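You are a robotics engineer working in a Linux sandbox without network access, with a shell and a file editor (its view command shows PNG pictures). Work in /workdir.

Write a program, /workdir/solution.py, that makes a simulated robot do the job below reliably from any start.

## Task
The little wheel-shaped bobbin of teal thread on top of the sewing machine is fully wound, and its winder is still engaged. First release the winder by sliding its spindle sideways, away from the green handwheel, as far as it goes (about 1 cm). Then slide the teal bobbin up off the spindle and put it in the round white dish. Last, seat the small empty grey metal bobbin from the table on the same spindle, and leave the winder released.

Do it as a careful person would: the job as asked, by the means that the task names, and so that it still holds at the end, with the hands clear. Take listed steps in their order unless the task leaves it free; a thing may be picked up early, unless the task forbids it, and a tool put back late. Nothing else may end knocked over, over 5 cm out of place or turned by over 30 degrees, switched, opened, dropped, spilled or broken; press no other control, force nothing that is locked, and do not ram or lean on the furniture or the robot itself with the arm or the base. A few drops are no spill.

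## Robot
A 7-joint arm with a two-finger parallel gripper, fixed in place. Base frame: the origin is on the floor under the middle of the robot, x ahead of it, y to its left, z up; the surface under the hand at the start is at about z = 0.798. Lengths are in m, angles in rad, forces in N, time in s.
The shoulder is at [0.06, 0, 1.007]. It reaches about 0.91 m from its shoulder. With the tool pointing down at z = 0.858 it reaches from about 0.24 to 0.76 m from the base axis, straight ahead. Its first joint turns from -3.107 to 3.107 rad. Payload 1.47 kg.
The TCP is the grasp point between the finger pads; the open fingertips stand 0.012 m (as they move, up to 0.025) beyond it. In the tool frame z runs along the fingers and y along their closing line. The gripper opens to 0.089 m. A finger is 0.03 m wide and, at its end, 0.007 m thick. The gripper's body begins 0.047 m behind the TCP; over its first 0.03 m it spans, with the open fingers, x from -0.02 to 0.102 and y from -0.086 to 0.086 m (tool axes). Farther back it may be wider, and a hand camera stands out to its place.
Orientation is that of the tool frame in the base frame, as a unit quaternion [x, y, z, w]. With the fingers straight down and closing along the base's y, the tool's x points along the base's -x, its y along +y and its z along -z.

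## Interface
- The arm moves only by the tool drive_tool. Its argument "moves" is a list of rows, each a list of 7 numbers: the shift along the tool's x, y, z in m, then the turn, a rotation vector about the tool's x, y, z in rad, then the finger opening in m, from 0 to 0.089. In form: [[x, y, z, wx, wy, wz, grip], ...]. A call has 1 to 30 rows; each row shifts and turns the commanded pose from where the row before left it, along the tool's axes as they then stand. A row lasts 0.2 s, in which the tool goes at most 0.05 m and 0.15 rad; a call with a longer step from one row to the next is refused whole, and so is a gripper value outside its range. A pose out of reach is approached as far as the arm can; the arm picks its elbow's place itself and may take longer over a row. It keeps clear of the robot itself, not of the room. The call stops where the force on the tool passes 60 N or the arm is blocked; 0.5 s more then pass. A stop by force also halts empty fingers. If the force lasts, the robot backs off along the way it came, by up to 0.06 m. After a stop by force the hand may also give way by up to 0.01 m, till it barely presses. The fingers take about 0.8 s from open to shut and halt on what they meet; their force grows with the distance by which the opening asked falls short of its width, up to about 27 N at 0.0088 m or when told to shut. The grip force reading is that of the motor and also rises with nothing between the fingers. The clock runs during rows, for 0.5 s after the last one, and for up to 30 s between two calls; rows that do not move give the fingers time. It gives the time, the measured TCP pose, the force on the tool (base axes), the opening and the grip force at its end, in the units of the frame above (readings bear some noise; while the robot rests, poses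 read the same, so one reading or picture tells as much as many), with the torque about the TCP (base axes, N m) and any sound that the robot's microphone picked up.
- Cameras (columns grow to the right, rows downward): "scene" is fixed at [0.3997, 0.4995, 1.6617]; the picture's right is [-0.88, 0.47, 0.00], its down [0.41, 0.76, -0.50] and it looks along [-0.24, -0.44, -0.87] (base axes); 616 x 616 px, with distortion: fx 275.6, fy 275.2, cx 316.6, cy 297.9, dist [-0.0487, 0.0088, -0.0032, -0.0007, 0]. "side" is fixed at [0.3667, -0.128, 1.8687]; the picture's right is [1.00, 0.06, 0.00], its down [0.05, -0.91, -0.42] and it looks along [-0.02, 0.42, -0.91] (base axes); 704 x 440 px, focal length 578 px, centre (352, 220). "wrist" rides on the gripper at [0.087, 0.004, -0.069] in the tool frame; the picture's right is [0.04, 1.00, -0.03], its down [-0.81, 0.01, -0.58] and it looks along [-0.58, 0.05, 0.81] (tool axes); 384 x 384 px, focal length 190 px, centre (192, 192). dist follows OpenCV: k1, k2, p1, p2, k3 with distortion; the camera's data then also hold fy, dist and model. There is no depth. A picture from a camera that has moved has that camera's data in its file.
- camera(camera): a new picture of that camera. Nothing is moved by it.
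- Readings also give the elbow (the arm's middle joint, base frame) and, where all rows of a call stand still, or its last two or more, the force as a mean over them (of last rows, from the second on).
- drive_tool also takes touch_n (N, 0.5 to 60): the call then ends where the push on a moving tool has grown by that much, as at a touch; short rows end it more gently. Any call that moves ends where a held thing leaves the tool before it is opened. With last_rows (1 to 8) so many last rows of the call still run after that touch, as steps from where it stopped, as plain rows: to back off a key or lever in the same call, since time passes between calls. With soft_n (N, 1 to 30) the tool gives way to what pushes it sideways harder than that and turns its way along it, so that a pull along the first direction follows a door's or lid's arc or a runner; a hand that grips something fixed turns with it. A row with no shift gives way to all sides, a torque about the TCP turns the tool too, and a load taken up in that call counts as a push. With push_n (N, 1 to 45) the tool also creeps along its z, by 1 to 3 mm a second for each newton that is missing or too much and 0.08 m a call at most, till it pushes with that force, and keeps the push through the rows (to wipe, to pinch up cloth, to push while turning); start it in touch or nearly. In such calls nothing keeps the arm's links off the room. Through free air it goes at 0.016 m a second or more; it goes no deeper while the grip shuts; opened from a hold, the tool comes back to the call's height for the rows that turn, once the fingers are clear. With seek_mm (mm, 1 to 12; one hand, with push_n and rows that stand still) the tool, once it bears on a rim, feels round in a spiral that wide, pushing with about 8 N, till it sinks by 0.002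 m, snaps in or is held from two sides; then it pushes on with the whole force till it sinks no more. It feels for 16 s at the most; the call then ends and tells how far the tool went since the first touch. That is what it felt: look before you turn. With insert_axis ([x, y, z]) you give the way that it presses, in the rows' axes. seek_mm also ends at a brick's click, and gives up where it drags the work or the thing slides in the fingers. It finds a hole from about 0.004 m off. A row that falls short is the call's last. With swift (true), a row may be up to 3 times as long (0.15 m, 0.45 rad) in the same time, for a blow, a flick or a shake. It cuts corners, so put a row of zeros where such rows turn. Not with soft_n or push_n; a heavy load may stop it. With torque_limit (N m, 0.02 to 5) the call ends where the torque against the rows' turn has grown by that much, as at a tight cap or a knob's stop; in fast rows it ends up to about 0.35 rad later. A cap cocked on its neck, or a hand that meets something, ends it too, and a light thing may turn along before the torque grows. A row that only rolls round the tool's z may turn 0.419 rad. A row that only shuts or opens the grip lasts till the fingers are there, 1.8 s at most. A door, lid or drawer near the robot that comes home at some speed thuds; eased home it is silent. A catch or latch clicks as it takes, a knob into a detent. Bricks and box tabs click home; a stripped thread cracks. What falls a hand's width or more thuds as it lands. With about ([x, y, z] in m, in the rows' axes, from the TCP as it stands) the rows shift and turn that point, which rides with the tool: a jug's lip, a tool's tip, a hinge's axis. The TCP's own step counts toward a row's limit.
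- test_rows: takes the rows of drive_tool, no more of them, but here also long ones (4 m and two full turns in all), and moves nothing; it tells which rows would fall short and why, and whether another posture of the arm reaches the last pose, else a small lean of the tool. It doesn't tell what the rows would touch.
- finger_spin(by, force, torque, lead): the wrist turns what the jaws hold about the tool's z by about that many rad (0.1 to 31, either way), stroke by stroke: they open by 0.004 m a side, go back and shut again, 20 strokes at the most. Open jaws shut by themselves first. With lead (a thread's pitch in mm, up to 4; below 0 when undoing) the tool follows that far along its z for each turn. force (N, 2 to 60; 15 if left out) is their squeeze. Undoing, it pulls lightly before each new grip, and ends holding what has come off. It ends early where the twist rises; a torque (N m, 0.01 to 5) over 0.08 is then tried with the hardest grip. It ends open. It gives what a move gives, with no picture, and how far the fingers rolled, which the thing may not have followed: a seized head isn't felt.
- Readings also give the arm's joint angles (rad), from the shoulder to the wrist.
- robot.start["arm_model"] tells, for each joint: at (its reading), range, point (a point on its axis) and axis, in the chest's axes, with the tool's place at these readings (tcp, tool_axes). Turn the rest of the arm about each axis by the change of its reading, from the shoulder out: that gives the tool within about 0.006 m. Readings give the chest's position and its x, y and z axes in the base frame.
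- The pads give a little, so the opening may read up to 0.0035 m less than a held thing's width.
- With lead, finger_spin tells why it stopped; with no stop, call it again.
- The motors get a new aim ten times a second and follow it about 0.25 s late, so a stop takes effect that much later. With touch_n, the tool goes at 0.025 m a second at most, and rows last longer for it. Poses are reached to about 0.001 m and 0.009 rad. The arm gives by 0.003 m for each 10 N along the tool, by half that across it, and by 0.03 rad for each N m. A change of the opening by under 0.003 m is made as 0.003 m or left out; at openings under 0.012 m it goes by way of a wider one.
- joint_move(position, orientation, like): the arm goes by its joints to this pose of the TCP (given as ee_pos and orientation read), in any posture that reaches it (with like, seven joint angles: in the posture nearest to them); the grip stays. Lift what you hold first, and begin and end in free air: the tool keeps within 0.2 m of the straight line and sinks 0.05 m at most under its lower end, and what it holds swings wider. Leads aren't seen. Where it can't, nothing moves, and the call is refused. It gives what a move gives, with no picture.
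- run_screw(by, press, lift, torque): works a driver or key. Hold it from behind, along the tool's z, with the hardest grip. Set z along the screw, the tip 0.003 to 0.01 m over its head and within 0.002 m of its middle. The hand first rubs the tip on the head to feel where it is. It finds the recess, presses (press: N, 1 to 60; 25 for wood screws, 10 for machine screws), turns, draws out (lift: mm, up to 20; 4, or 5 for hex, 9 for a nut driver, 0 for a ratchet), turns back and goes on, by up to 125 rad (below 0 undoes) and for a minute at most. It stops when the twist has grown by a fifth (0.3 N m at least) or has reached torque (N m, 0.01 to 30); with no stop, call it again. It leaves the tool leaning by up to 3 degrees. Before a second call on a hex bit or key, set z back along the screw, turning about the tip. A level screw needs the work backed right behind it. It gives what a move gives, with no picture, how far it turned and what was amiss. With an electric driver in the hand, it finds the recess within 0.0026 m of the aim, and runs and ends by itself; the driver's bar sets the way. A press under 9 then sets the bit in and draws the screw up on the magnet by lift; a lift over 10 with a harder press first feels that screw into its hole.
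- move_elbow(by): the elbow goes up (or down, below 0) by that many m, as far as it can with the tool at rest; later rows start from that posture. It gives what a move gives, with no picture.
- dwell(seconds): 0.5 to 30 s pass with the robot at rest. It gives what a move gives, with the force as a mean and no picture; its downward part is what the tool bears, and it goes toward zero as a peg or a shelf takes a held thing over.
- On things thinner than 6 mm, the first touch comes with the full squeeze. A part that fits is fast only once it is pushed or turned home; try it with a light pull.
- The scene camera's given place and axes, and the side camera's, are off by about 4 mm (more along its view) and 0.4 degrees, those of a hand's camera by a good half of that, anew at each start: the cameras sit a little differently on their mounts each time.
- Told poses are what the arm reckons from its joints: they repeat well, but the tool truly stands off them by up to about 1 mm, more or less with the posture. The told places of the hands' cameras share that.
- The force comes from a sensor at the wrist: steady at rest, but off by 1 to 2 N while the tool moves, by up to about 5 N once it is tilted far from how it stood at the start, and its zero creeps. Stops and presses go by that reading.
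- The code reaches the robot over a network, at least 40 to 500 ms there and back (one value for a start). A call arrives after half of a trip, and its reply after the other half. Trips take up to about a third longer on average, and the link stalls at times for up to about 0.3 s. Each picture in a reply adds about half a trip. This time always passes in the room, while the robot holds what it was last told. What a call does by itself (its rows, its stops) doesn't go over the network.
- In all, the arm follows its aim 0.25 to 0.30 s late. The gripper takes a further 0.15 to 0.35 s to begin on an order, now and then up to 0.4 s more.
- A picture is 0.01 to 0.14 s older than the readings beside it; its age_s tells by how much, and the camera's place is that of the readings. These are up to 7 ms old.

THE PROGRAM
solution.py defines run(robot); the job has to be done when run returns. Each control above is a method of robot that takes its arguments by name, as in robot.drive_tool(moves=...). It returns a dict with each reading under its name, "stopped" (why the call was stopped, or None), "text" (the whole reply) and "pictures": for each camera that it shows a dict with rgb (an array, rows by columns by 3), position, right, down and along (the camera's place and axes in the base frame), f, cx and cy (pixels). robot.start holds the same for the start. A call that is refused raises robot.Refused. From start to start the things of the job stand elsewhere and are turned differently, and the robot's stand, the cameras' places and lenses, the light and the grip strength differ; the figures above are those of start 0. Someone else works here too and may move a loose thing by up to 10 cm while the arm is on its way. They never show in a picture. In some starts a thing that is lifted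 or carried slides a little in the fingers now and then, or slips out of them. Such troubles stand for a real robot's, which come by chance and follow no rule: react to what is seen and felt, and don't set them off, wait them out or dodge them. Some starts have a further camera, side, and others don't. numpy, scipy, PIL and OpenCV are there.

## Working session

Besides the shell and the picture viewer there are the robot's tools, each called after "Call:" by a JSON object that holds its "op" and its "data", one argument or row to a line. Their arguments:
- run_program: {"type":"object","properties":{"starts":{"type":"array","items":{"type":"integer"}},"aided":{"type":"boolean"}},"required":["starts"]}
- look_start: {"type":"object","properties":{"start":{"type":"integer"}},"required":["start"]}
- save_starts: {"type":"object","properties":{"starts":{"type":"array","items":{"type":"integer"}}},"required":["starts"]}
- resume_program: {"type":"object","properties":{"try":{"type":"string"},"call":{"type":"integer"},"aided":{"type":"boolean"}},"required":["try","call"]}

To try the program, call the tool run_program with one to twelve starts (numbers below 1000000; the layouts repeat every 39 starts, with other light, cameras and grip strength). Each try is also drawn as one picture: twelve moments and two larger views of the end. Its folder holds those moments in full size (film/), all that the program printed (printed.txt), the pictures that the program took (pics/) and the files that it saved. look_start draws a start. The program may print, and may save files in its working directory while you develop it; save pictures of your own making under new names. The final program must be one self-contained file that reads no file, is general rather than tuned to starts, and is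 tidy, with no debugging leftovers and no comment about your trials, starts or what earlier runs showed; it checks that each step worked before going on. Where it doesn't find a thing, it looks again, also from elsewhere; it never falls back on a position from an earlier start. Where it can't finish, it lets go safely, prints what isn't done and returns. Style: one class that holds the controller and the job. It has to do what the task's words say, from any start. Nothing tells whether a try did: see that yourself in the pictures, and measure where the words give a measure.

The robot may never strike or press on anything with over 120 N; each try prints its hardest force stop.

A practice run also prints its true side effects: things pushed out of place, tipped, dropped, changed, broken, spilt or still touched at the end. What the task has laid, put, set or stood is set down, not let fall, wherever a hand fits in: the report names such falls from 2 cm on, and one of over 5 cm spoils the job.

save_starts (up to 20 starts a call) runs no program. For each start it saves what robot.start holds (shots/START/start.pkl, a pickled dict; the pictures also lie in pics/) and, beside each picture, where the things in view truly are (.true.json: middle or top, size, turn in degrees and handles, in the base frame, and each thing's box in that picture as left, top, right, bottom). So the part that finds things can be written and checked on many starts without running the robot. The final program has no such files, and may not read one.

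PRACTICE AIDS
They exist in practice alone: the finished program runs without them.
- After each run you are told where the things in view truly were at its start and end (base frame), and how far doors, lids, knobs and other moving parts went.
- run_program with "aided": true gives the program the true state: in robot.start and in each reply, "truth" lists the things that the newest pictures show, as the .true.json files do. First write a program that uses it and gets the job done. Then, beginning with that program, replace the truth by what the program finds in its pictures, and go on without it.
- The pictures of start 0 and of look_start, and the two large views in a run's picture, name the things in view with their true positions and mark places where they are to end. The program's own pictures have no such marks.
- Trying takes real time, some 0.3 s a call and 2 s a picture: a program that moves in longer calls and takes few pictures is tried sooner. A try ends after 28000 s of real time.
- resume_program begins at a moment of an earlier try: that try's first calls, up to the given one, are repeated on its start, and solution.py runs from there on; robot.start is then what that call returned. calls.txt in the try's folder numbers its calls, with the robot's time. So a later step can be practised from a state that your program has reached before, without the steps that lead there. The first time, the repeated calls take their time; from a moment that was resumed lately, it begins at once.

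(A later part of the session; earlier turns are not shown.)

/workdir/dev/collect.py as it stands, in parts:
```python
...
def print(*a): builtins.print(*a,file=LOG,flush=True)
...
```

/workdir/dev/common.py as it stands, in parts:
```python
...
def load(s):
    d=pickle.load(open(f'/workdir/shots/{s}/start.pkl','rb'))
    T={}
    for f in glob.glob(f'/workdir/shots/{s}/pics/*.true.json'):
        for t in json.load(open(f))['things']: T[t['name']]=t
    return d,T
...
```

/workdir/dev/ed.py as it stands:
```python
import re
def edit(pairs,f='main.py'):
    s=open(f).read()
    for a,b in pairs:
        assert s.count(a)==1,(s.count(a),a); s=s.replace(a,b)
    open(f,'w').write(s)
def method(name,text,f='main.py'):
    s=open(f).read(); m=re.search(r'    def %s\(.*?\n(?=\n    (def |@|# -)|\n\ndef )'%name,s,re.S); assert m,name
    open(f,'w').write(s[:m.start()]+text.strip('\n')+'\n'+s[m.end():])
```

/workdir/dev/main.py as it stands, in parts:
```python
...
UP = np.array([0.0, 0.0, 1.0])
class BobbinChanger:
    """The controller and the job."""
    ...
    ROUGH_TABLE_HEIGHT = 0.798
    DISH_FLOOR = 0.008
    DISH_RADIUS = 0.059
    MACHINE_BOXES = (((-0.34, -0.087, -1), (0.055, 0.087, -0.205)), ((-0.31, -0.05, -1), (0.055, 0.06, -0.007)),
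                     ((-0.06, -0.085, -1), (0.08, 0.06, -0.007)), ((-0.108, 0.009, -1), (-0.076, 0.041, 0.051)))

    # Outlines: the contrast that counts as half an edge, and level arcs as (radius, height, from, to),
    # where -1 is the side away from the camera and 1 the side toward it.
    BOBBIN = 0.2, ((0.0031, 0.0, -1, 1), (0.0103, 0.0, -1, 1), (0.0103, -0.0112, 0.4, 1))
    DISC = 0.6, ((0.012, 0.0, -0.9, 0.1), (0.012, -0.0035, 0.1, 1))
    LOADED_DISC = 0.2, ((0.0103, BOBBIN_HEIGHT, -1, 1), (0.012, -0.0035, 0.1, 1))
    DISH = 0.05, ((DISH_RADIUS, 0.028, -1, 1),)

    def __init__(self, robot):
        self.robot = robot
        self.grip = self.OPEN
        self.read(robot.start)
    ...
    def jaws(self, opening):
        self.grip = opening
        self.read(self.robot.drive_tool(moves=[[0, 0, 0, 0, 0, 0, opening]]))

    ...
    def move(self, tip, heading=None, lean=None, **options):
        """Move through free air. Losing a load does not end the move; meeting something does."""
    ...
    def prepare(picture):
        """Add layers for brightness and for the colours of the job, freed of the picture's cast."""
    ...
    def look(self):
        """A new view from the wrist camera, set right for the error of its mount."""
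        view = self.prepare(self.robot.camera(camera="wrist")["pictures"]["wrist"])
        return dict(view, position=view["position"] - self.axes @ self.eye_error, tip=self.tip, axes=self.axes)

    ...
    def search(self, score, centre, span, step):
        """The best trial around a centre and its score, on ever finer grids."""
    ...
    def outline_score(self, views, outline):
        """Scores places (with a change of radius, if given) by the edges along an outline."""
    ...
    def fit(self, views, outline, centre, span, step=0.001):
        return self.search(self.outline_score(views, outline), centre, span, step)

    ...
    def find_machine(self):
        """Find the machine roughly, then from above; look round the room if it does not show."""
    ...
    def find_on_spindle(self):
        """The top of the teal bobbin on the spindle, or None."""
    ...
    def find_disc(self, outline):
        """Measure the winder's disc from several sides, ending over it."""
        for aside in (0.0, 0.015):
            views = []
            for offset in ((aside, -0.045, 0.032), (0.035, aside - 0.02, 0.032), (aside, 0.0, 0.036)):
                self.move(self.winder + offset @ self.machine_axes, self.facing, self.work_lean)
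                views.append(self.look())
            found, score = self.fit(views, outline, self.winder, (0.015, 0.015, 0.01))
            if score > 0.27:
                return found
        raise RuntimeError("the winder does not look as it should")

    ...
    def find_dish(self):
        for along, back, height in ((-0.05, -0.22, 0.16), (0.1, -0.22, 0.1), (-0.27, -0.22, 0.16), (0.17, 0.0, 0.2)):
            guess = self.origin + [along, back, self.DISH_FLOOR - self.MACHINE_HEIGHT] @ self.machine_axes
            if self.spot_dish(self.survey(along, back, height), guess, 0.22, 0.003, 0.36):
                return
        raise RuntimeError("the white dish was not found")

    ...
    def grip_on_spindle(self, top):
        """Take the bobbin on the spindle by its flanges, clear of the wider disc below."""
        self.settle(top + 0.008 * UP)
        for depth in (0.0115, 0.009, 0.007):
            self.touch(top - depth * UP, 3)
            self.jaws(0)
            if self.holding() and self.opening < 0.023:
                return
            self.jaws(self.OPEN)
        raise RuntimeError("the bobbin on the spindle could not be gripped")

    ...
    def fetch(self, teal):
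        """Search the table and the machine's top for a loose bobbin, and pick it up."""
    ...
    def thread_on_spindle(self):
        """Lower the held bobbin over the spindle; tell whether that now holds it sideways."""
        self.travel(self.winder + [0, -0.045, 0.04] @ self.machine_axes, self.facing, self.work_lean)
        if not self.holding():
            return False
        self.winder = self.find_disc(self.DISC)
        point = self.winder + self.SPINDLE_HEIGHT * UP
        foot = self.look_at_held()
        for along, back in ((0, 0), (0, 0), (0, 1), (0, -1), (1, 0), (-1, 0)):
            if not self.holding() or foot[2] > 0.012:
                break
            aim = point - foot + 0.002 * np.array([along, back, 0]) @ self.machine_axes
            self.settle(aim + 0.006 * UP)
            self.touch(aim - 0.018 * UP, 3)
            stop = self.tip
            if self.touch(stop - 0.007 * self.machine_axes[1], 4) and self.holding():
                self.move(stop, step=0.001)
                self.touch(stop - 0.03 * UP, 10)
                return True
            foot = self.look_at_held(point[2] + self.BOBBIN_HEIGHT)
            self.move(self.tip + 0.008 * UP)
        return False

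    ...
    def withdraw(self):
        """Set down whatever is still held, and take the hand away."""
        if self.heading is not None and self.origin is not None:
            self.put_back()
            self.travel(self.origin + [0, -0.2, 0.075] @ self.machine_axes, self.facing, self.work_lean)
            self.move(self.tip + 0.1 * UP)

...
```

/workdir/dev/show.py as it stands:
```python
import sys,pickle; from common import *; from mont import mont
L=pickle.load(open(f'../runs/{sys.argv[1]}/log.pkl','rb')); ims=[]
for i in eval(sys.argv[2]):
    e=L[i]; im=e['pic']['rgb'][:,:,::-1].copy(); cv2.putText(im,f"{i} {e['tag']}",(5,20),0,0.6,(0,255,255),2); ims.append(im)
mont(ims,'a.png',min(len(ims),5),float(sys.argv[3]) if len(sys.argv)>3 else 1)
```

Call:
{"op": "run_program", "data": {
  "starts": [16],
  "aided": true
}}

```text
start 16: the program ran to its end; ended at 240 s after 120 calls; force stops 0; side effects: none; picture: runs/015_start16/film.png
truly, at the start (base frame, m): bobbin winder middle [0.405, 0.417, 1.072], slid to 0.012 (shut 0.0, open 0.012); bobbin middle [0.405, 0.417, 1.084], turned -40.0 degrees; sorting dish top [0.186, 0.357, 0.804], turned 56.0 degrees; empty bobbin middle [0.247, 0.276, 0.803], turned -83.0 degrees; bobbin winder spindle top [0.405, 0.417, 1.072], turned -40.0 degrees; spool of thread middle [0.35, 0.494, 1.098], turned -40.0 degrees; stitch length dial middle [0.353, 0.369, 1.005], turned to -30.0 degrees (shut -90.0, open 90.0); take-up lever middle [0.187, 0.544, 1.053], slid to 0.0001 (shut 0.0, open 0.05); handwheel middle [0.457, 0.377, 1.012], turned to -0.0 degrees (shut 0.0, open 360.0); sew key middle [0.331, 0.391, 0.919], slid to -0.0 (shut 0.0, open 0.003); reverse key middle [0.354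, 0.372, 0.919], slid to -0.0 (shut 0.0, open 0.003); sewing machine power key middle [0.379, 0.352, 0.919], slid to -0.0 (shut 0.0, open 0.003); sewing machine middle [0.295, 0.507, 0.96], turned -40.0 degrees
truly, at the end (base frame, m): bobbin winder middle [0.405, 0.417, 1.072], slid to 0.012 (shut 0.0, open 0.012); bobbin middle [0.405, 0.417, 1.084], turned -40.0 degrees; sorting dish top [0.186, 0.357, 0.804], turned 56.0 degrees; empty bobbin middle [0.247, 0.276, 0.803], turned -83.0 degrees; bobbin winder spindle top [0.405, 0.417, 1.072], turned -40.0 degrees; spool of thread middle [0.35, 0.494, 1.098], turned -40.0 degrees; handwheel middle [0.457, 0.377, 1.012], turned to -0.0 degrees (shut 0.0, open 360.0); stitch length dial middle [0.353, 0.369, 1.005], turned to -30.0 degrees (shut -90.0, open 90.0); reverse key middle [0.354, 0.372, 0.919], slid to -0.0 (shut 0.0, open 0.003); sewing machine power key middle [0.379, 0.352, 0.919], slid to -0.0 (shut 0.0, open 0.003); sew key middle [0.331, 0.391, 0.919], slid to -0.0 (shut 0.0, open 0.003); sewing machine middle [0.295, 0.507, 0.96], turned -40.0 degrees; take-up lever middle [0.187, 0.544, 1.053], slid to 0.0001 (shut 0.0, open 0.05); bobbin tray middle [0.538, 0.378, 0.805], turned 50.0 degrees; bobbin cover middle [0.172, 0.547, 0.868], slid to 0.0 (shut 0.0, open 0.038); sorting dish middle [0.186, 0.357, 0.814], turned 56.0 degrees
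truly, parts that move: bobbin winder slides from 0 (shut) to 12 (open) mm: 12 at the start, 12 to 12 on the way, 12 at the end; stitch length dial turns from -90 (shut) to 90 (open) degrees: -30 at the start, -30 to -30 on the way, -30 at the end; take-up lever slides from 0 (shut) to 50 (open) mm: 0.1 at the start, 0.1 to 0.1 on the way, 0.1 at the end; handwheel turns from 0 (shut) to 360 (open) degrees: -0 at the start, -0 to -0 on the way, -0 at the end; sew key slides from 0 (shut) to 3 (open) mm: -0 at the start, -0 to -0 on the way, -0 at the end; reverse key slides from 0 (shut) to 3 (open) mm: -0 at the start, -0 to -0 on the way, -0 at the end; sewing machine power key slides from 0 (shut) to 3 (open) mm: -0 at the start, -0 to -0 on the way, -0 at the end; presser foot slides from 0 (shut) to 13 (open) mm: -0 at the start, -0 to -0 on the way, -0 at the end
0 [0.23 0.41 0.48] [[-0.14  0.13 -0.55  0.01 -0.15  0.27 -0.03 -0.09]
 [-0.07 -0.25 -0.32  0.79 -0.65  0.05 -0.05  0.31]]
1 [0.44 0.55 0.42] [[ 0.35  0.42  0.41  0.55 -0.13 -0.06  0.27 -0.83]
 [-0.48 -0.25  0.6   1.03 -0.34  0.44  0.05  0.63]]
2 [0.39 0.5  0.37] [[-0.35 -0.03 -0.39  0.61 -0.6  -0.    0.46  0.04]
 [-0.49 -0.    0.09 -0.78  0.51  0.48 -0.16  0.77]]
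```

```bash
cd /workdir/dev; cat > off.py <<'E'
import pickle,glob,re,numpy as np
from main import *
J=BobbinChanger.__new__(BobbinChanger)
def mk(e): return dict(J.prepare(e['pic']),tip=e['tip'],axes=e['axes'],position=e['pic']['position']-e['axes']@e['err'])
def runs(p):
    for f in sorted(glob.glob(f'/workdir/runs/{p}/log.pkl')): yield f.split('/')[3],pickle.load(open(f,'rb'))
np.set_printoptions(precision=2,suppress=True,linewidth=220)
E
cat > t10.py <<'E'
from off import *
A=[];B=[]
for n,L in runs('01[34]*'):
    i=[k for k,e in enumerate(L) if e['tag']=='look_at_held'][0]; e=L[i]; W=mk(e)
    tr=np.mean([q['axes'].T@(q['T']['empty bobbin']['centre']+np.array([0,0,.00585])-q['tip']) for q in L[i-3:i]],0); row=[]
    for arcs in (((.0031,0,-1,1),),((.0103,0,-1,1),),((.0103,0,-1,-.4),),((.0103,0,.4,1),),((.0103,-.0112,.4,1),),J.BOBBIN[1][:2],J.BOBBIN[1]):
        o=J.outline_score([W],(0.6,arcs)); p,q=J.search(lambda t:o(e['tip']+t@e['axes'].T),tr,(.002,.002,0),.0005); row.append(1000*(p-tr)[0])
    sp=np.array(e['T']['bobbin winder spindle']['top']); Ws=[mk(q) for q in L[i-3:i]]; b=e['axes'][:,0]*[1,1,0]
    for w in Ws:
        p,q=J.fit([w],J.DISC,sp,(.003,.003,0)); row.append(1000*(p-sp)@b)
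    print(n,np.array(row)); A.append(row)
A=np.array(A); print(A.mean(0)); print((A-A[:,-1:]).std(0))
E
python3 t10.py
```

```text
013_start14 [-1.17 -1.5  -1.67 -0.83 -1.78 -1.28 -1.28 -0.5  -0.65 -0.22]
013_start22 [-0.89  0.28 -1.61  0.5  -1.61 -1.06 -1.11  0.08 -0.98 -0.35]
014_start15 [-1.28 -1.39 -2.11 -0.67 -1.72 -1.28 -1.28  0.87  0.39  0.08]
014_start16 [-1.06 -0.72 -1.5   0.06 -1.83 -1.   -1.06  1.35  1.46  0.88]
014_start17 [-2.61 -1.67 -2.83 -1.61 -2.83 -2.44 -2.44 -0.3  -0.68 -0.51]
014_start18 [-1.72 -0.44 -2.22 -0.5  -2.67 -1.72 -1.78 -0.31 -1.11 -0.8 ]
014_start19 [-0.5  -0.83 -1.83  0.17 -1.22 -0.5  -0.56 -0.1   0.05  0.04]
014_start20 [-0.44 -0.83 -1.5   0.22 -0.89 -0.44 -0.44  0.8   0.64  0.4 ]
014_start21 [-0.89 -1.06 -2.17 -0.28 -1.56 -0.89 -0.94 -0.25 -0.46 -0.35]
014_start23 [-1.89 -2.   -2.44 -0.67 -2.28 -1.89 -1.89 -1.26 -0.71 -0.94]
[-1.24 -1.02 -1.99 -0.36 -1.84 -1.25 -1.28  0.04 -0.21 -0.18]
[0.53 0.71 0.38 0.59 0.49 0.48 0.47 0.35 0.35 0.  ]
```

```bash
cd /workdir/dev; python3 - <<'E'
from ed import *
edit([('((0.0031, 0.0, -1, 1), (0.0103, 0.0, -1, 1), (0.0103, -0.0112, 0.4, 1))','((0.0031, 0.0005, -1, 1), (0.0103, 0.0003, -1, 1), (0.0103, -0.0103, 0.4, 1))'),
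('for depth in (0.0115, 0.009, 0.007):','for depth in (0.014, 0.011, 0.008):'),
('((aside, -0.045, 0.032), (0.035, aside - 0.02, 0.032), (aside, 0.0, 0.036))','((aside - 0.01, -0.03, 0.034), (0.035, aside - 0.025, 0.034), (aside, 0.0, 0.036))'),
('self.winder + [0, -0.045, 0.04] @','self.winder + [0, -0.03, 0.04] @'),
])
E
cat > hook_drop.py <<'E'


def hook(J,r,T,log):
    def go():
        J.find_machine(); top=J.find_on_spindle(); J.origin=top-0.018*UP; J.find_dish(); rng=np.random.default_rng(int(1e4*J.origin[0]))
        J.free_place=J.origin
        for h in (0.02,0.04,0.04,0.08,0.08,0.15,0.15,0.3,0.3):
            try: J.fetch(False)
            except RuntimeError as e: print(e); break
            if h==0.02: home=J.free_place
            J.move(home+h*UP,None,rng.uniform(-0.05,0.35))
            J.jaws(0.024); J.move(home+max(h,0.16)*UP,None,0.2); J.look()
            e=T['empty bobbin']; print(h,np.round(1000*J.machine_axes@(e['centre']-home)),e['tilt'])
        J.withdraw()
    J.run=go
E
cat main.py wrap.py hook_drop.py > ../solution.py
```

```text
(no output)
```

Call:
{"op": "run_program", "data": {
  "starts": [41,43,57],
  "aided": true
}}

```text
start 41: the program crashed; ended at 42 s after 46 calls; force stops 0; side effects: none; picture: runs/016_start41/film.png
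truly, at the start (base frame, m): bobbin winder middle [0.53, 0.37, 1.07], slid to 0.012 (shut 0.0, open 0.012); bobbin middle [0.53, 0.37, 1.083], turned -46.0 degrees; sorting dish top [0.283, 0.3, 0.802], turned 32.0 degrees; empty bobbin middle [0.416, 0.202, 0.801], turned 178.0 degrees; bobbin winder spindle top [0.53, 0.37, 1.07], turned -46.0 degrees; stitch length dial middle [0.473, 0.329, 1.003], turned to -30.0 degrees (shut -90.0, open 90.0); spool of thread middle [0.485, 0.454, 1.097], turned -46.0 degrees; handwheel middle [0.578, 0.325, 1.01], turned to -0.0 degrees (shut 0.0, open 360.0); take-up lever middle [0.33, 0.523, 1.051], slid to 0.0001 (shut 0.0, open 0.05); reverse key middle [0.475, 0.333, 0.917], slid to -0.0 (shut 0.0, open 0.003); sew key middle [0.454, 0.354, 0.917], slid to -0.0 (shut 0.0, open 0.003); sewing machine power key middle [0.497, 0.309, 0.917], slid to -0.0 (shut 0.0, open 0.003); sewing machine middle [0.433, 0.473, 0.958], turned -46.0 degrees
truly, at the end (base frame, m): bobbin winder middle [0.53, 0.37, 1.07], slid to 0.012 (shut 0.0, open 0.012); bobbin middle [0.53, 0.37, 1.083], turned -46.0 degrees; sorting dish top [0.283, 0.3, 0.802], turned 32.0 degrees; empty bobbin middle [0.416, 0.202, 0.801], turned 178.0 degrees; bobbin winder spindle top [0.53, 0.37, 1.07], turned -46.0 degrees; spool of thread middle [0.485, 0.454, 1.097], turned -46.0 degrees; handwheel middle [0.578, 0.325, 1.01], turned to -0.0 degrees (shut 0.0, open 360.0); stitch length dial middle [0.473, 0.329, 1.003], turned to -30.0 degrees (shut -90.0, open 90.0); sew key middle [0.454, 0.354, 0.917], slid to -0.0 (shut 0.0, open 0.003); sewing machine middle [0.433, 0.473, 0.958], turned -46.0 degrees; take-up lever middle [0.33, 0.523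, 1.051], slid to 0.0001 (shut 0.0, open 0.05); bobbin tray middle [0.659, 0.315, 0.803], turned 44.0 degrees; bobbin cover middle [0.316, 0.528, 0.867], slid to 0.0 (shut 0.0, open 0.038); sorting dish middle [0.283, 0.3, 0.813], turned 32.0 degrees; sewing machine cord middle [0.738, 0.481, 0.806]; felt dusting block middle [0.448, 0.097, 0.808], turned -1.0 degrees
truly, parts that move: bobbin winder slides from 0 (shut) to 12 (open) mm: 12 at the start, 12 to 12 on the way, 12 at the end; stitch length dial turns from -90 (shut) to 90 (open) degrees: -30 at the start, -30 to -30 on the way, -30 at the end; handwheel turns from 0 (shut) to 360 (open) degrees: -0 at the start, -0 to -0 on the way, -0 at the end; take-up lever slides from 0 (shut) to 50 (open) mm: 0.1 at the start, 0.1 to 0.1 on the way, 0.1 at the end; reverse key slides from 0 (shut) to 3 (open) mm: -0 at the start, -0 to -0 on the way, -0 at the end; sew key slides from 0 (shut) to 3 (open) mm: -0 at the start, -0 to -0 on the way, -0 at the end; sewing machine power key slides from 0 (shut) to 3 (open) mm: -0 at the start, -0 to -0 on the way, -0 at the end; bobbin cover slides from 0 (shut) to 38 (open) mm: 0 at the start, 0 to 0 on the way, 0 at the end
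Traceback (most recent call last):
  File "solution.py", line 687, in run
    try: J.run()
         ~~~~~^^
  File "solution.py", line 697, in go
    try: J.fetch(False)
         ~~~~~~~^^^^^^^
  File "solution.py", line 672, in f
    try: v=g(*a,**k)
           ~^^^^^^^^
  File "solution.py", line 454, in fetch
    if self.pick_up(top, teal):
       ~~~~~~~~~~~~^^^^^^^^^^^
  File "solution.py", line 672, in f
    try: v=g(*a,**k)
           ~^^^^^^^^
  File "solution.py", line 461, in pick_up
    self.travel(top + 0.12 * UP, self.clear_heading(top - self.BOBBIN_HEIGHT * UP), self.work_lean)
    ~~~~~~~~~~~^^^^^^^^^^^^^^^^^^^^^^^^^^^^^^^^^^^^^^^^^^^^^^^^^^^^^^^^^^^^^^^^^^^^^^^^^^^^^^^^^^^^
  File "solution.py", line 124, in travel
    self.move(np.r_[tip[:2], level], heading, lean)
    ~~~~~~~~~^^^^^^^^^^^^^^^^^^^^^^^^^^^^^^^^^^^^^^
  File "solution.py", line 111, in move
    stopped = self.drive(tip, heading, lean, **options)
  File "solution.py", line 672, in f
    try: v=g(*a,**k)
           ~^^^^^^^^
  File "solution.py", line 103, in drive
    stopped, rows = self.read(self.robot.drive_tool(moves=rows[:30], **limits)), rows[30:]
                              ~~~~~~~~~~~~~~~~~~~~~^^^^^^^^^^^^^^^^^^^^^^^^^^^
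  File "solution.py", line 649, in f
    o=getattr(robot,n)(**k); truth(o); s.last=o
Refused: row 1 steps farther than a row can; nothing moved

start 43: the program crashed; ended at 57 s after 39 calls; force stops 0; side effects: none; picture: runs/016_start43/film.png
truly, at the start (base frame, m): bobbin winder middle [0.494, 0.313, 1.069], slid to 0.012 (shut 0.0, open 0.012); bobbin middle [0.494, 0.313, 1.082], turned -52.0 degrees; sorting dish top [0.269, 0.237, 0.802], turned 166.0 degrees; empty bobbin middle [0.369, 0.161, 0.801], turned 10.0 degrees; bobbin winder spindle top [0.494, 0.313, 1.069], turned -52.0 degrees; stitch length dial middle [0.433, 0.278, 1.003], turned to -30.0 degrees (shut -90.0, open 90.0); handwheel middle [0.536, 0.264, 1.01], turned to -0.0 degrees (shut 0.0, open 360.0); sewing machine power key middle [0.454, 0.255, 0.917], slid to -0.0 (shut 0.0, open 0.003); spool of thread middle [0.457, 0.401, 1.096], turned -52.0 degrees
truly, at the end (base frame, m): bobbin winder middle [0.494, 0.313, 1.069], slid to 0.012 (shut 0.0, open 0.012); bobbin middle [0.494, 0.313, 1.082], turned -52.0 degrees; sorting dish top [0.269, 0.237, 0.802], turned 166.0 degrees; empty bobbin middle [0.394, 0.159, 0.801], turned 7.0 degrees; bobbin winder spindle top [0.494, 0.313, 1.069], turned -52.0 degrees; stitch length dial middle [0.433, 0.278, 1.003], turned to -30.0 degrees (shut -90.0, open 90.0); sewing machine power key middle [0.454, 0.255, 0.917], slid to -0.0 (shut 0.0, open 0.003); reverse key middle [0.435, 0.281, 0.917], slid to -0.0 (shut 0.0, open 0.003); sew key middle [0.416, 0.304, 0.917], slid to -0.0 (shut 0.0, open 0.003); felt dusting block middle [0.343, 0.065, 0.808], turned 5.0 degrees; handwheel middle [0.536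, 0.264, 1.01], turned to -0.0 degrees (shut 0.0, open 360.0); sorting dish middle [0.269, 0.237, 0.814], turned 166.0 degrees; sewing machine middle [0.406, 0.425, 0.958], turned -52.0 degrees; spool of thread middle [0.457, 0.401, 1.096], turned -52.0 degrees; bobbin tray middle [0.616, 0.246, 0.803], turned 38.0 degrees; bobbin cover middle [0.295, 0.49, 0.866], slid to 0.0 (shut 0.0, open 0.038)
truly, parts that move: bobbin winder slides from 0 (shut) to 12 (open) mm: 12 at the start, 12 to 12 on the way, 12 at the end; stitch length dial turns from -90 (shut) to 90 (open) degrees: -30 at the start, -30 to -30 on the way, -30 at the end; handwheel turns from 0 (shut) to 360 (open) degrees: -0 at the start, -0 to -0 on the way, -0 at the end; sewing machine power key slides from 0 (shut) to 3 (open) mm: -0 at the start, -0 to -0 on the way, -0 at the end; sew key slides from 0 (shut) to 3 (open) mm: -0 at the start, -0 to -0 on the way, -0 at the end; reverse key slides from 0 (shut) to 3 (open) mm: -0 at the start, -0 to -0 on the way, -0 at the end; bobbin cover slides from 0 (shut) to 38 (open) mm: 0 at the start, 0 to 0 on the way, 0 at the end; presser foot slides from 0 (shut) to 13 (open) mm: -0 at the start, -0 to -0 on the way, -0 at the end
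Traceback (most recent call last):
  File "solution.py", line 687, in run
    try: J.run()
         ~~~~~^^
  File "solution.py", line 701, in go
    J.jaws(0.024); J.move(home+max(h,0.16)*UP,None,0.2); J.look()
                                                         ~~~~~~^^
  File "solution.py", line 204, in look
    view = self.prepare(self.robot.camera(camera="wrist")["pictures"]["wrist"])
                        ~~~~~~~~~~~~~~~~~^^^^^^^^^^^^^^^^
  File "solution.py", line 651, in f
    pics.append(dict(tag=stack[-1],pic=o['pictures'][k['camera']],T=dict(T),tip=J.tip,axes=J.axes,opening=J.opening,err=J.eye_error.copy()))
                         ~~~~~^^^^
IndexError: list index out of range

start 57: the program ran to its end; ended at 334 s after 224 calls; force stops 0; side effects: none; picture: runs/016_start57/film.png
truly, at the start (base frame, m): bobbin winder middle [0.513, 0.41, 1.075], slid to 0.012 (shut 0.0, open 0.012); bobbin middle [0.513, 0.41, 1.088], turned -39.0 degrees; sorting dish top [0.277, 0.273, 0.808], turned 58.0 degrees; empty bobbin middle [0.453, 0.237, 0.806], turned 73.0 degrees; bobbin winder spindle top [0.513, 0.41, 1.075], turned -39.0 degrees
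truly, at the end (base frame, m): bobbin winder middle [0.513, 0.41, 1.075], slid to 0.012 (shut 0.0, open 0.012); bobbin middle [0.513, 0.41, 1.088], turned -39.0 degrees; sorting dish top [0.277, 0.273, 0.808], turned 58.0 degrees; empty bobbin middle [0.432, 0.306, 0.806], turned 72.0 degrees; bobbin winder spindle top [0.513, 0.41, 1.075], turned -39.0 degrees; stitch length dial middle [0.461, 0.362, 1.008], turned to -30.0 degrees (shut -90.0, open 90.0); spool of thread middle [0.457, 0.487, 1.102], turned -39.0 degrees; handwheel middle [0.565, 0.371, 1.015], turned to -0.0 degrees (shut 0.0, open 360.0); take-up lever middle [0.294, 0.535, 1.056], slid to 0.0001 (shut 0.0, open 0.05); sewing machine power key middle [0.487, 0.345, 0.922], slid to -0.0 (shut 0.0, open 0.003); sew key middle [0.439, 0.384, 0.922], slid to -0.0 (shut 0.0, open 0.003); sewing machine middle [0.402, 0.499, 0.964], turned -39.0 degrees
truly, parts that move: bobbin winder slides from 0 (shut) to 12 (open) mm: 12 at the start, 12 to 12 on the way, 12 at the end; stitch length dial turns from -90 (shut) to 90 (open) degrees: -30 at the start, -30 to -30 on the way, -30 at the end; take-up lever slides from 0 (shut) to 50 (open) mm: 0.1 at the start, 0.1 to 0.1 on the way, 0.1 at the end; handwheel turns from 0 (shut) to 360 (open) degrees: -0 at the start, -0 to -0 on the way, -0 at the end; sew key slides from 0 (shut) to 3 (open) mm: -0 at the start, -0 to -0 on the way, -0 at the end; reverse key slides from 0 (shut) to 3 (open) mm: -0 at the start, -0 to -0 on the way, -0 at the end; sewing machine power key slides from 0 (shut) to 3 (open) mm: -0 at the start, -0 to -0 on the way, -0 at the end; bobbin cover slides from 0 (shut) to 38 (open) mm: 0 at the start, 0 to 0 on the way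, 0 at the end
the empty bobbin was not found
```

```bash
cd /workdir/dev; tail -16 ../runs/016_start41/log.txt | cut -c1-140; tail -3 ../runs/016_start41/calls.txt | cut -c1-600; sed -n '/>fetch/,$p' ../runs/016_start57/log.txt | grep -v "drive t=.*[0-9]  $\|<survey" | cut -c1-130 | head -50; python3 show.py 016_start57 "range(6,16)"
```

```text
  PIC 13 ('b', 'm[ 0.  0. 13.]', 7) ('e', 'm[  42.4 -198.5 -269. ]', 0) 0.012
  <search ['pick_up'] m[ 151.1 -203.9 -261.9] SCORE 0.27
  drive t=37 m[  4.7 -20.8  78.9] err [-151.3  179.1  334.7] F [-0.2, 0.0, 0.2] op 0.0357  
  drive t=38 m[  5.4 -20.4  78.9] err [-150.6  179.5  362.7] F [-0.1, 0.1, 0.1] op 0.0357 2.5 
 <pick_up  False held None
 >survey 0.08 -0.22 0.04
  drive t=39 m[  5.9 -20.7  78.9] err [-134.8  218.     2.4] F [-0.1, 0.0, 0.1] op 0.0357  
  drive t=40 m[  5.8 -20.8  78.9] err [-134.9  217.8  150.6] F [-0.1, 0.0, -0.2] op 0.0357  
  PIC 14 ('b', 'm[ 0.  0. 13.]', 7) ('e', 'm[  42.4 -198.5 -269. ]', 0) 0.012
  drive t=41 m[  5.8 -20.8  78.9] err [-14.9 217.8 150.6] F [-0.1, 0.1, 0.2] op 0.0357  
  PIC 15 ('b', 'm[ 0.  0. 13.]', 7) ('e', 'm[  42.4 -198.5 -269. ]', 0) 0.012
 <survey  .
 <search ['fetch'] m[ -24.3 -111.4 -261.9] SCORE 0.22
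 >pick_up m[ -24.3 -111.4 -261.9] False
  heading -1.00 183
END t None cpu 6 lean 0.06
43 39.9 s camera
44 40.8 s drive_tool
45 41.0 s camera
>fetch False
 >survey 0.08 -0.22 0.04
  PIC 6 ('b', 'm[ 0.  0. 13.]', 7) ('e', 'm[  62.  -172.3 -269. ]', 0) 0.012
  PIC 7 ('b', 'm[ 0.  0. 13.]', 7) ('e', 'm[  62.  -172.3 -269. ]', 0) 0.012
 <search ['fetch'] m[  61.7 -174.3 -263.5] SCORE 0.47
 >pick_up m[  61.7 -174.3 -263.5] False
  heading -0.60 169
  PIC 8 ('b', 'm[ 0.  0. 13.]', 7) ('e', 'm[  62.  -172.3 -269. ]', 0) 0.012
  <search ['pick_up'] m[  61.8 -174.4 -263.5] SCORE 0.47
  PIC 9 ('b', 'm[ 0.  0. 13.]', 7) ('e', 'm[  62.  -172.3 -269. ]', 0) 0.012
  <search ['pick_up'] m[  62.8 -173.9 -263.5] SCORE 0.57
  drive t=45 m[  62.6 -174.1 -275.3] err [-0.1 -0.2 10.2] F [-0.1, 0.1, 0.4] op 0.0356 2.5 STOP
  PIC 10 ('b', 'm[ 0.  0. 13.]', 7) ('e', 'm[   2.3 -131.8 -269. ]', 0) 0.012
  <search ['pick_up'] m[  60.9 -169.8 -264.1] SCORE 0.02
 <pick_up  False held None
 >survey 0.08 -0.22 0.04
  PIC 11 ('b', 'm[ 0.  0. 13.]', 7) ('e', 'm[   2.3 -131.8 -269. ]', 0) 0.012
  PIC 12 ('b', 'm[ 0.  0. 13.]', 7) ('e', 'm[   2.3 -131.8 -269. ]', 0) 0.012
 <search ['fetch'] m[   2.3 -133.6 -263.5] SCORE 0.47
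 >pick_up m[   2.3 -133.6 -263.5] False
  heading 1.20 169
  PIC 13 ('b', 'm[ 0.  0. 13.]', 7) ('e', 'm[   2.3 -131.8 -269. ]', 0) 0.012
  <search ['pick_up'] m[   2.8 -133.8 -263.5] SCORE 0.51
  PIC 14 ('b', 'm[ 0.  0. 13.]', 7) ('e', 'm[   2.3 -131.8 -269. ]', 0) 0.012
  <search ['pick_up'] m[   2.5 -133.9 -263.5] SCORE 0.55
  drive t=69 m[   2.2 -134.2 -266.7] err [-0.3 -0.3 18.8] F [-0.6, -0.6, 0.4] op 0.0356 2.5 STOP
  PIC 15 ('b', 'm[ 0.  0. 13.]', 7) ('e', 'm[   2.3 -131.8 -269. ]', 0) 0.012
  <search ['pick_up'] m[   3.9 -134.2 -255.5] SCORE 0.10
 <pick_up  False held None
 >survey 0.08 -0.22 0.04
  PIC 16 ('b', 'm[ 0.  0. 13.]', 7) ('e', 'm[   2.3 -131.8 -269. ]', 0) 0.012
  PIC 17 ('b', 'm[ 0.  0. 13.]', 7) ('e', 'm[   2.3 -131.8 -269. ]', 0) 0.012
 <search ['fetch'] m[ -18.8 -346.3 -263.5] SCORE 0.12
 >survey -0.1 -0.22 0.04
  PIC 18 ('b', 'm[ 0.  0. 13.]', 7) ('e', 'm[   2.3 -131.8 -269. ]', 0) 0.012
  PIC 19 ('b', 'm[ 0.  0. 13.]', 7) ('e', 'm[   2.3 -131.8 -269. ]', 0) 0.012
 <search ['fetch'] m[   2.9 -134.4 -263.5] SCORE 0.54
 >pick_up m[   2.9 -134.4 -263.5] False
  heading 1.20 139
  PIC 20 ('b', 'm[ 0.  0. 13.]', 7) ('e', 'm[   2.3 -131.8 -269. ]', 0) 0.012
  <search ['pick_up'] m[   2.5 -133.5 -263.5] SCORE 0.51
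  PIC 21 ('b', 'm[ 0.  0. 13.]', 7) ('e', 'm[   2.3 -131.8 -269. ]', 0) 0.012
  <search ['pick_up'] m[   2.6 -133.7 -263.5] SCORE 0.51
  drive t=101 m[   3.  -134.2 -266.5] err [ 0.4 -0.5 19. ] F [-0.6, -0.7, 0.5] op 0.0356 2.5 STOP
  PIC 22 ('b', 'm[ 0.  0. 13.]', 7) ('e', 'm[   2.3 -131.8 -269. ]', 0) 0.012
  <search ['pick_up'] m[   3.4 -134.7 -255.3] SCORE 0.11
 <pick_up  False held None
 >survey -0.1 -0.22 0.04
  PIC 23 ('b', 'm[ 0.  0. 13.]', 7) ('e', 'm[   2.3 -131.8 -269. ]', 0) 0.012
  PIC 24 ('b', 'm[ 0.  0. 13.]', 7) ('e', 'm[   2.3 -131.8 -269. ]', 0) 0.012
```

View /workdir/dev/a.png

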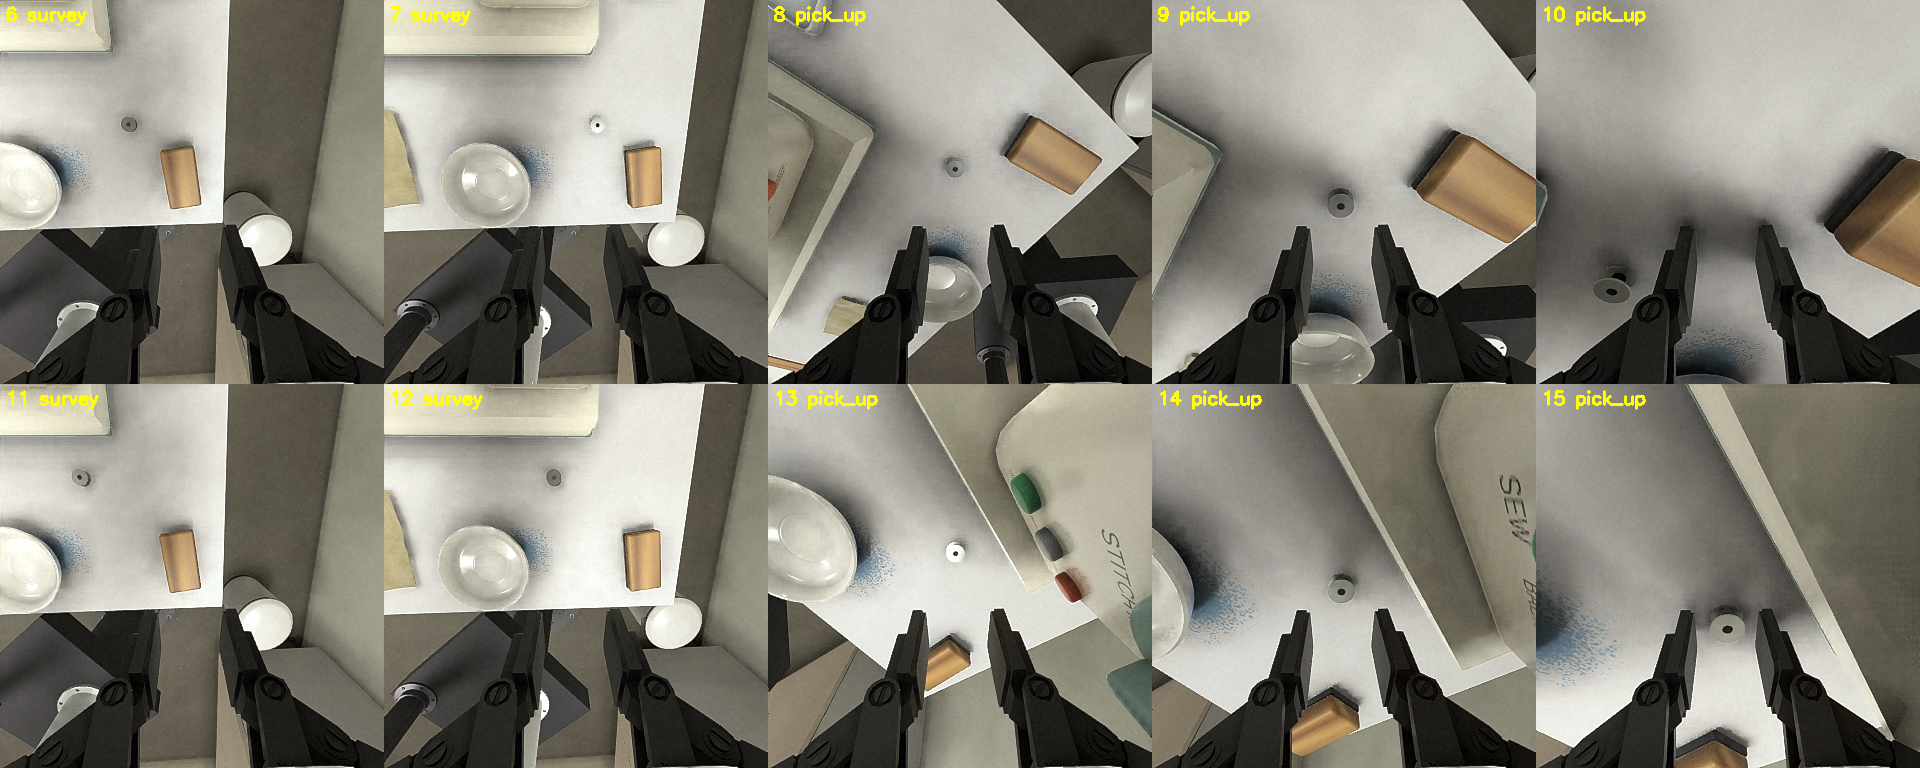

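```bash
cd /workdir/dev; ls ../runs/016_start57/film; grep -n "drive" ../runs/016_start41/log.txt | head -9 | cut -c1-140
```

```text
00_0s.png
01_18s.png
02_45s.png
03_63s.png
04_82s.png
05_108s.png
06_132s.png
07_166s.png
08_199s.png
09_236s.png
10_294s.png
11_334s.png
15: drive t=10 m[ -0.8 -47.8  92.2] err [ 0.4 -0.1  1.2] F [0.0, 0.1, 0.0] op 0.0357  
18: drive t=13 m[ -3.6 -44.9  34.5] err [-0.3  0.4 -1.3] F [0.0, 0.1, 0.0] op 0.0357  
21: drive t=14 m[-1.5  1.8 37.2] err [ 0.7  0.1 -0.5] F [0.0, 0.0, -0.2] op 0.0357  
31:  drive t=17 m[-1.9  0.5 75.7] err [-0.4 -1.4 -0.7] F [0.1, -0.1, 0.1] op 0.0357  
32:  drive t=18 m[ -1.  -17.3  77.4] err [-11.7 221.1   0.9] F [0.1, -0.2, 0.0] op 0.0357  
33:  drive t=19 m[ -0.9 -17.5  77.8] err [-11.7 220.9  29.5] F [0.0, -0.1, -0.2] op 0.0357  
35:  drive t=20 m[ -1.7 -18.2  78.9] err [107.6 220.2  30.6] F [-0.2, 0.0, 0.0] op 0.0357  
44:  drive t=22 m[ -0.7 -18.7  79.8] err [-141.4  219.7    3.3] F [0.4, -0.1, -0.1] op 0.0357  
45:  drive t=22 m[  0.6 -19.   79.6] err [-140.1  219.5  151.3] F [0.0, 0.1, 0.2] op 0.0357  
```

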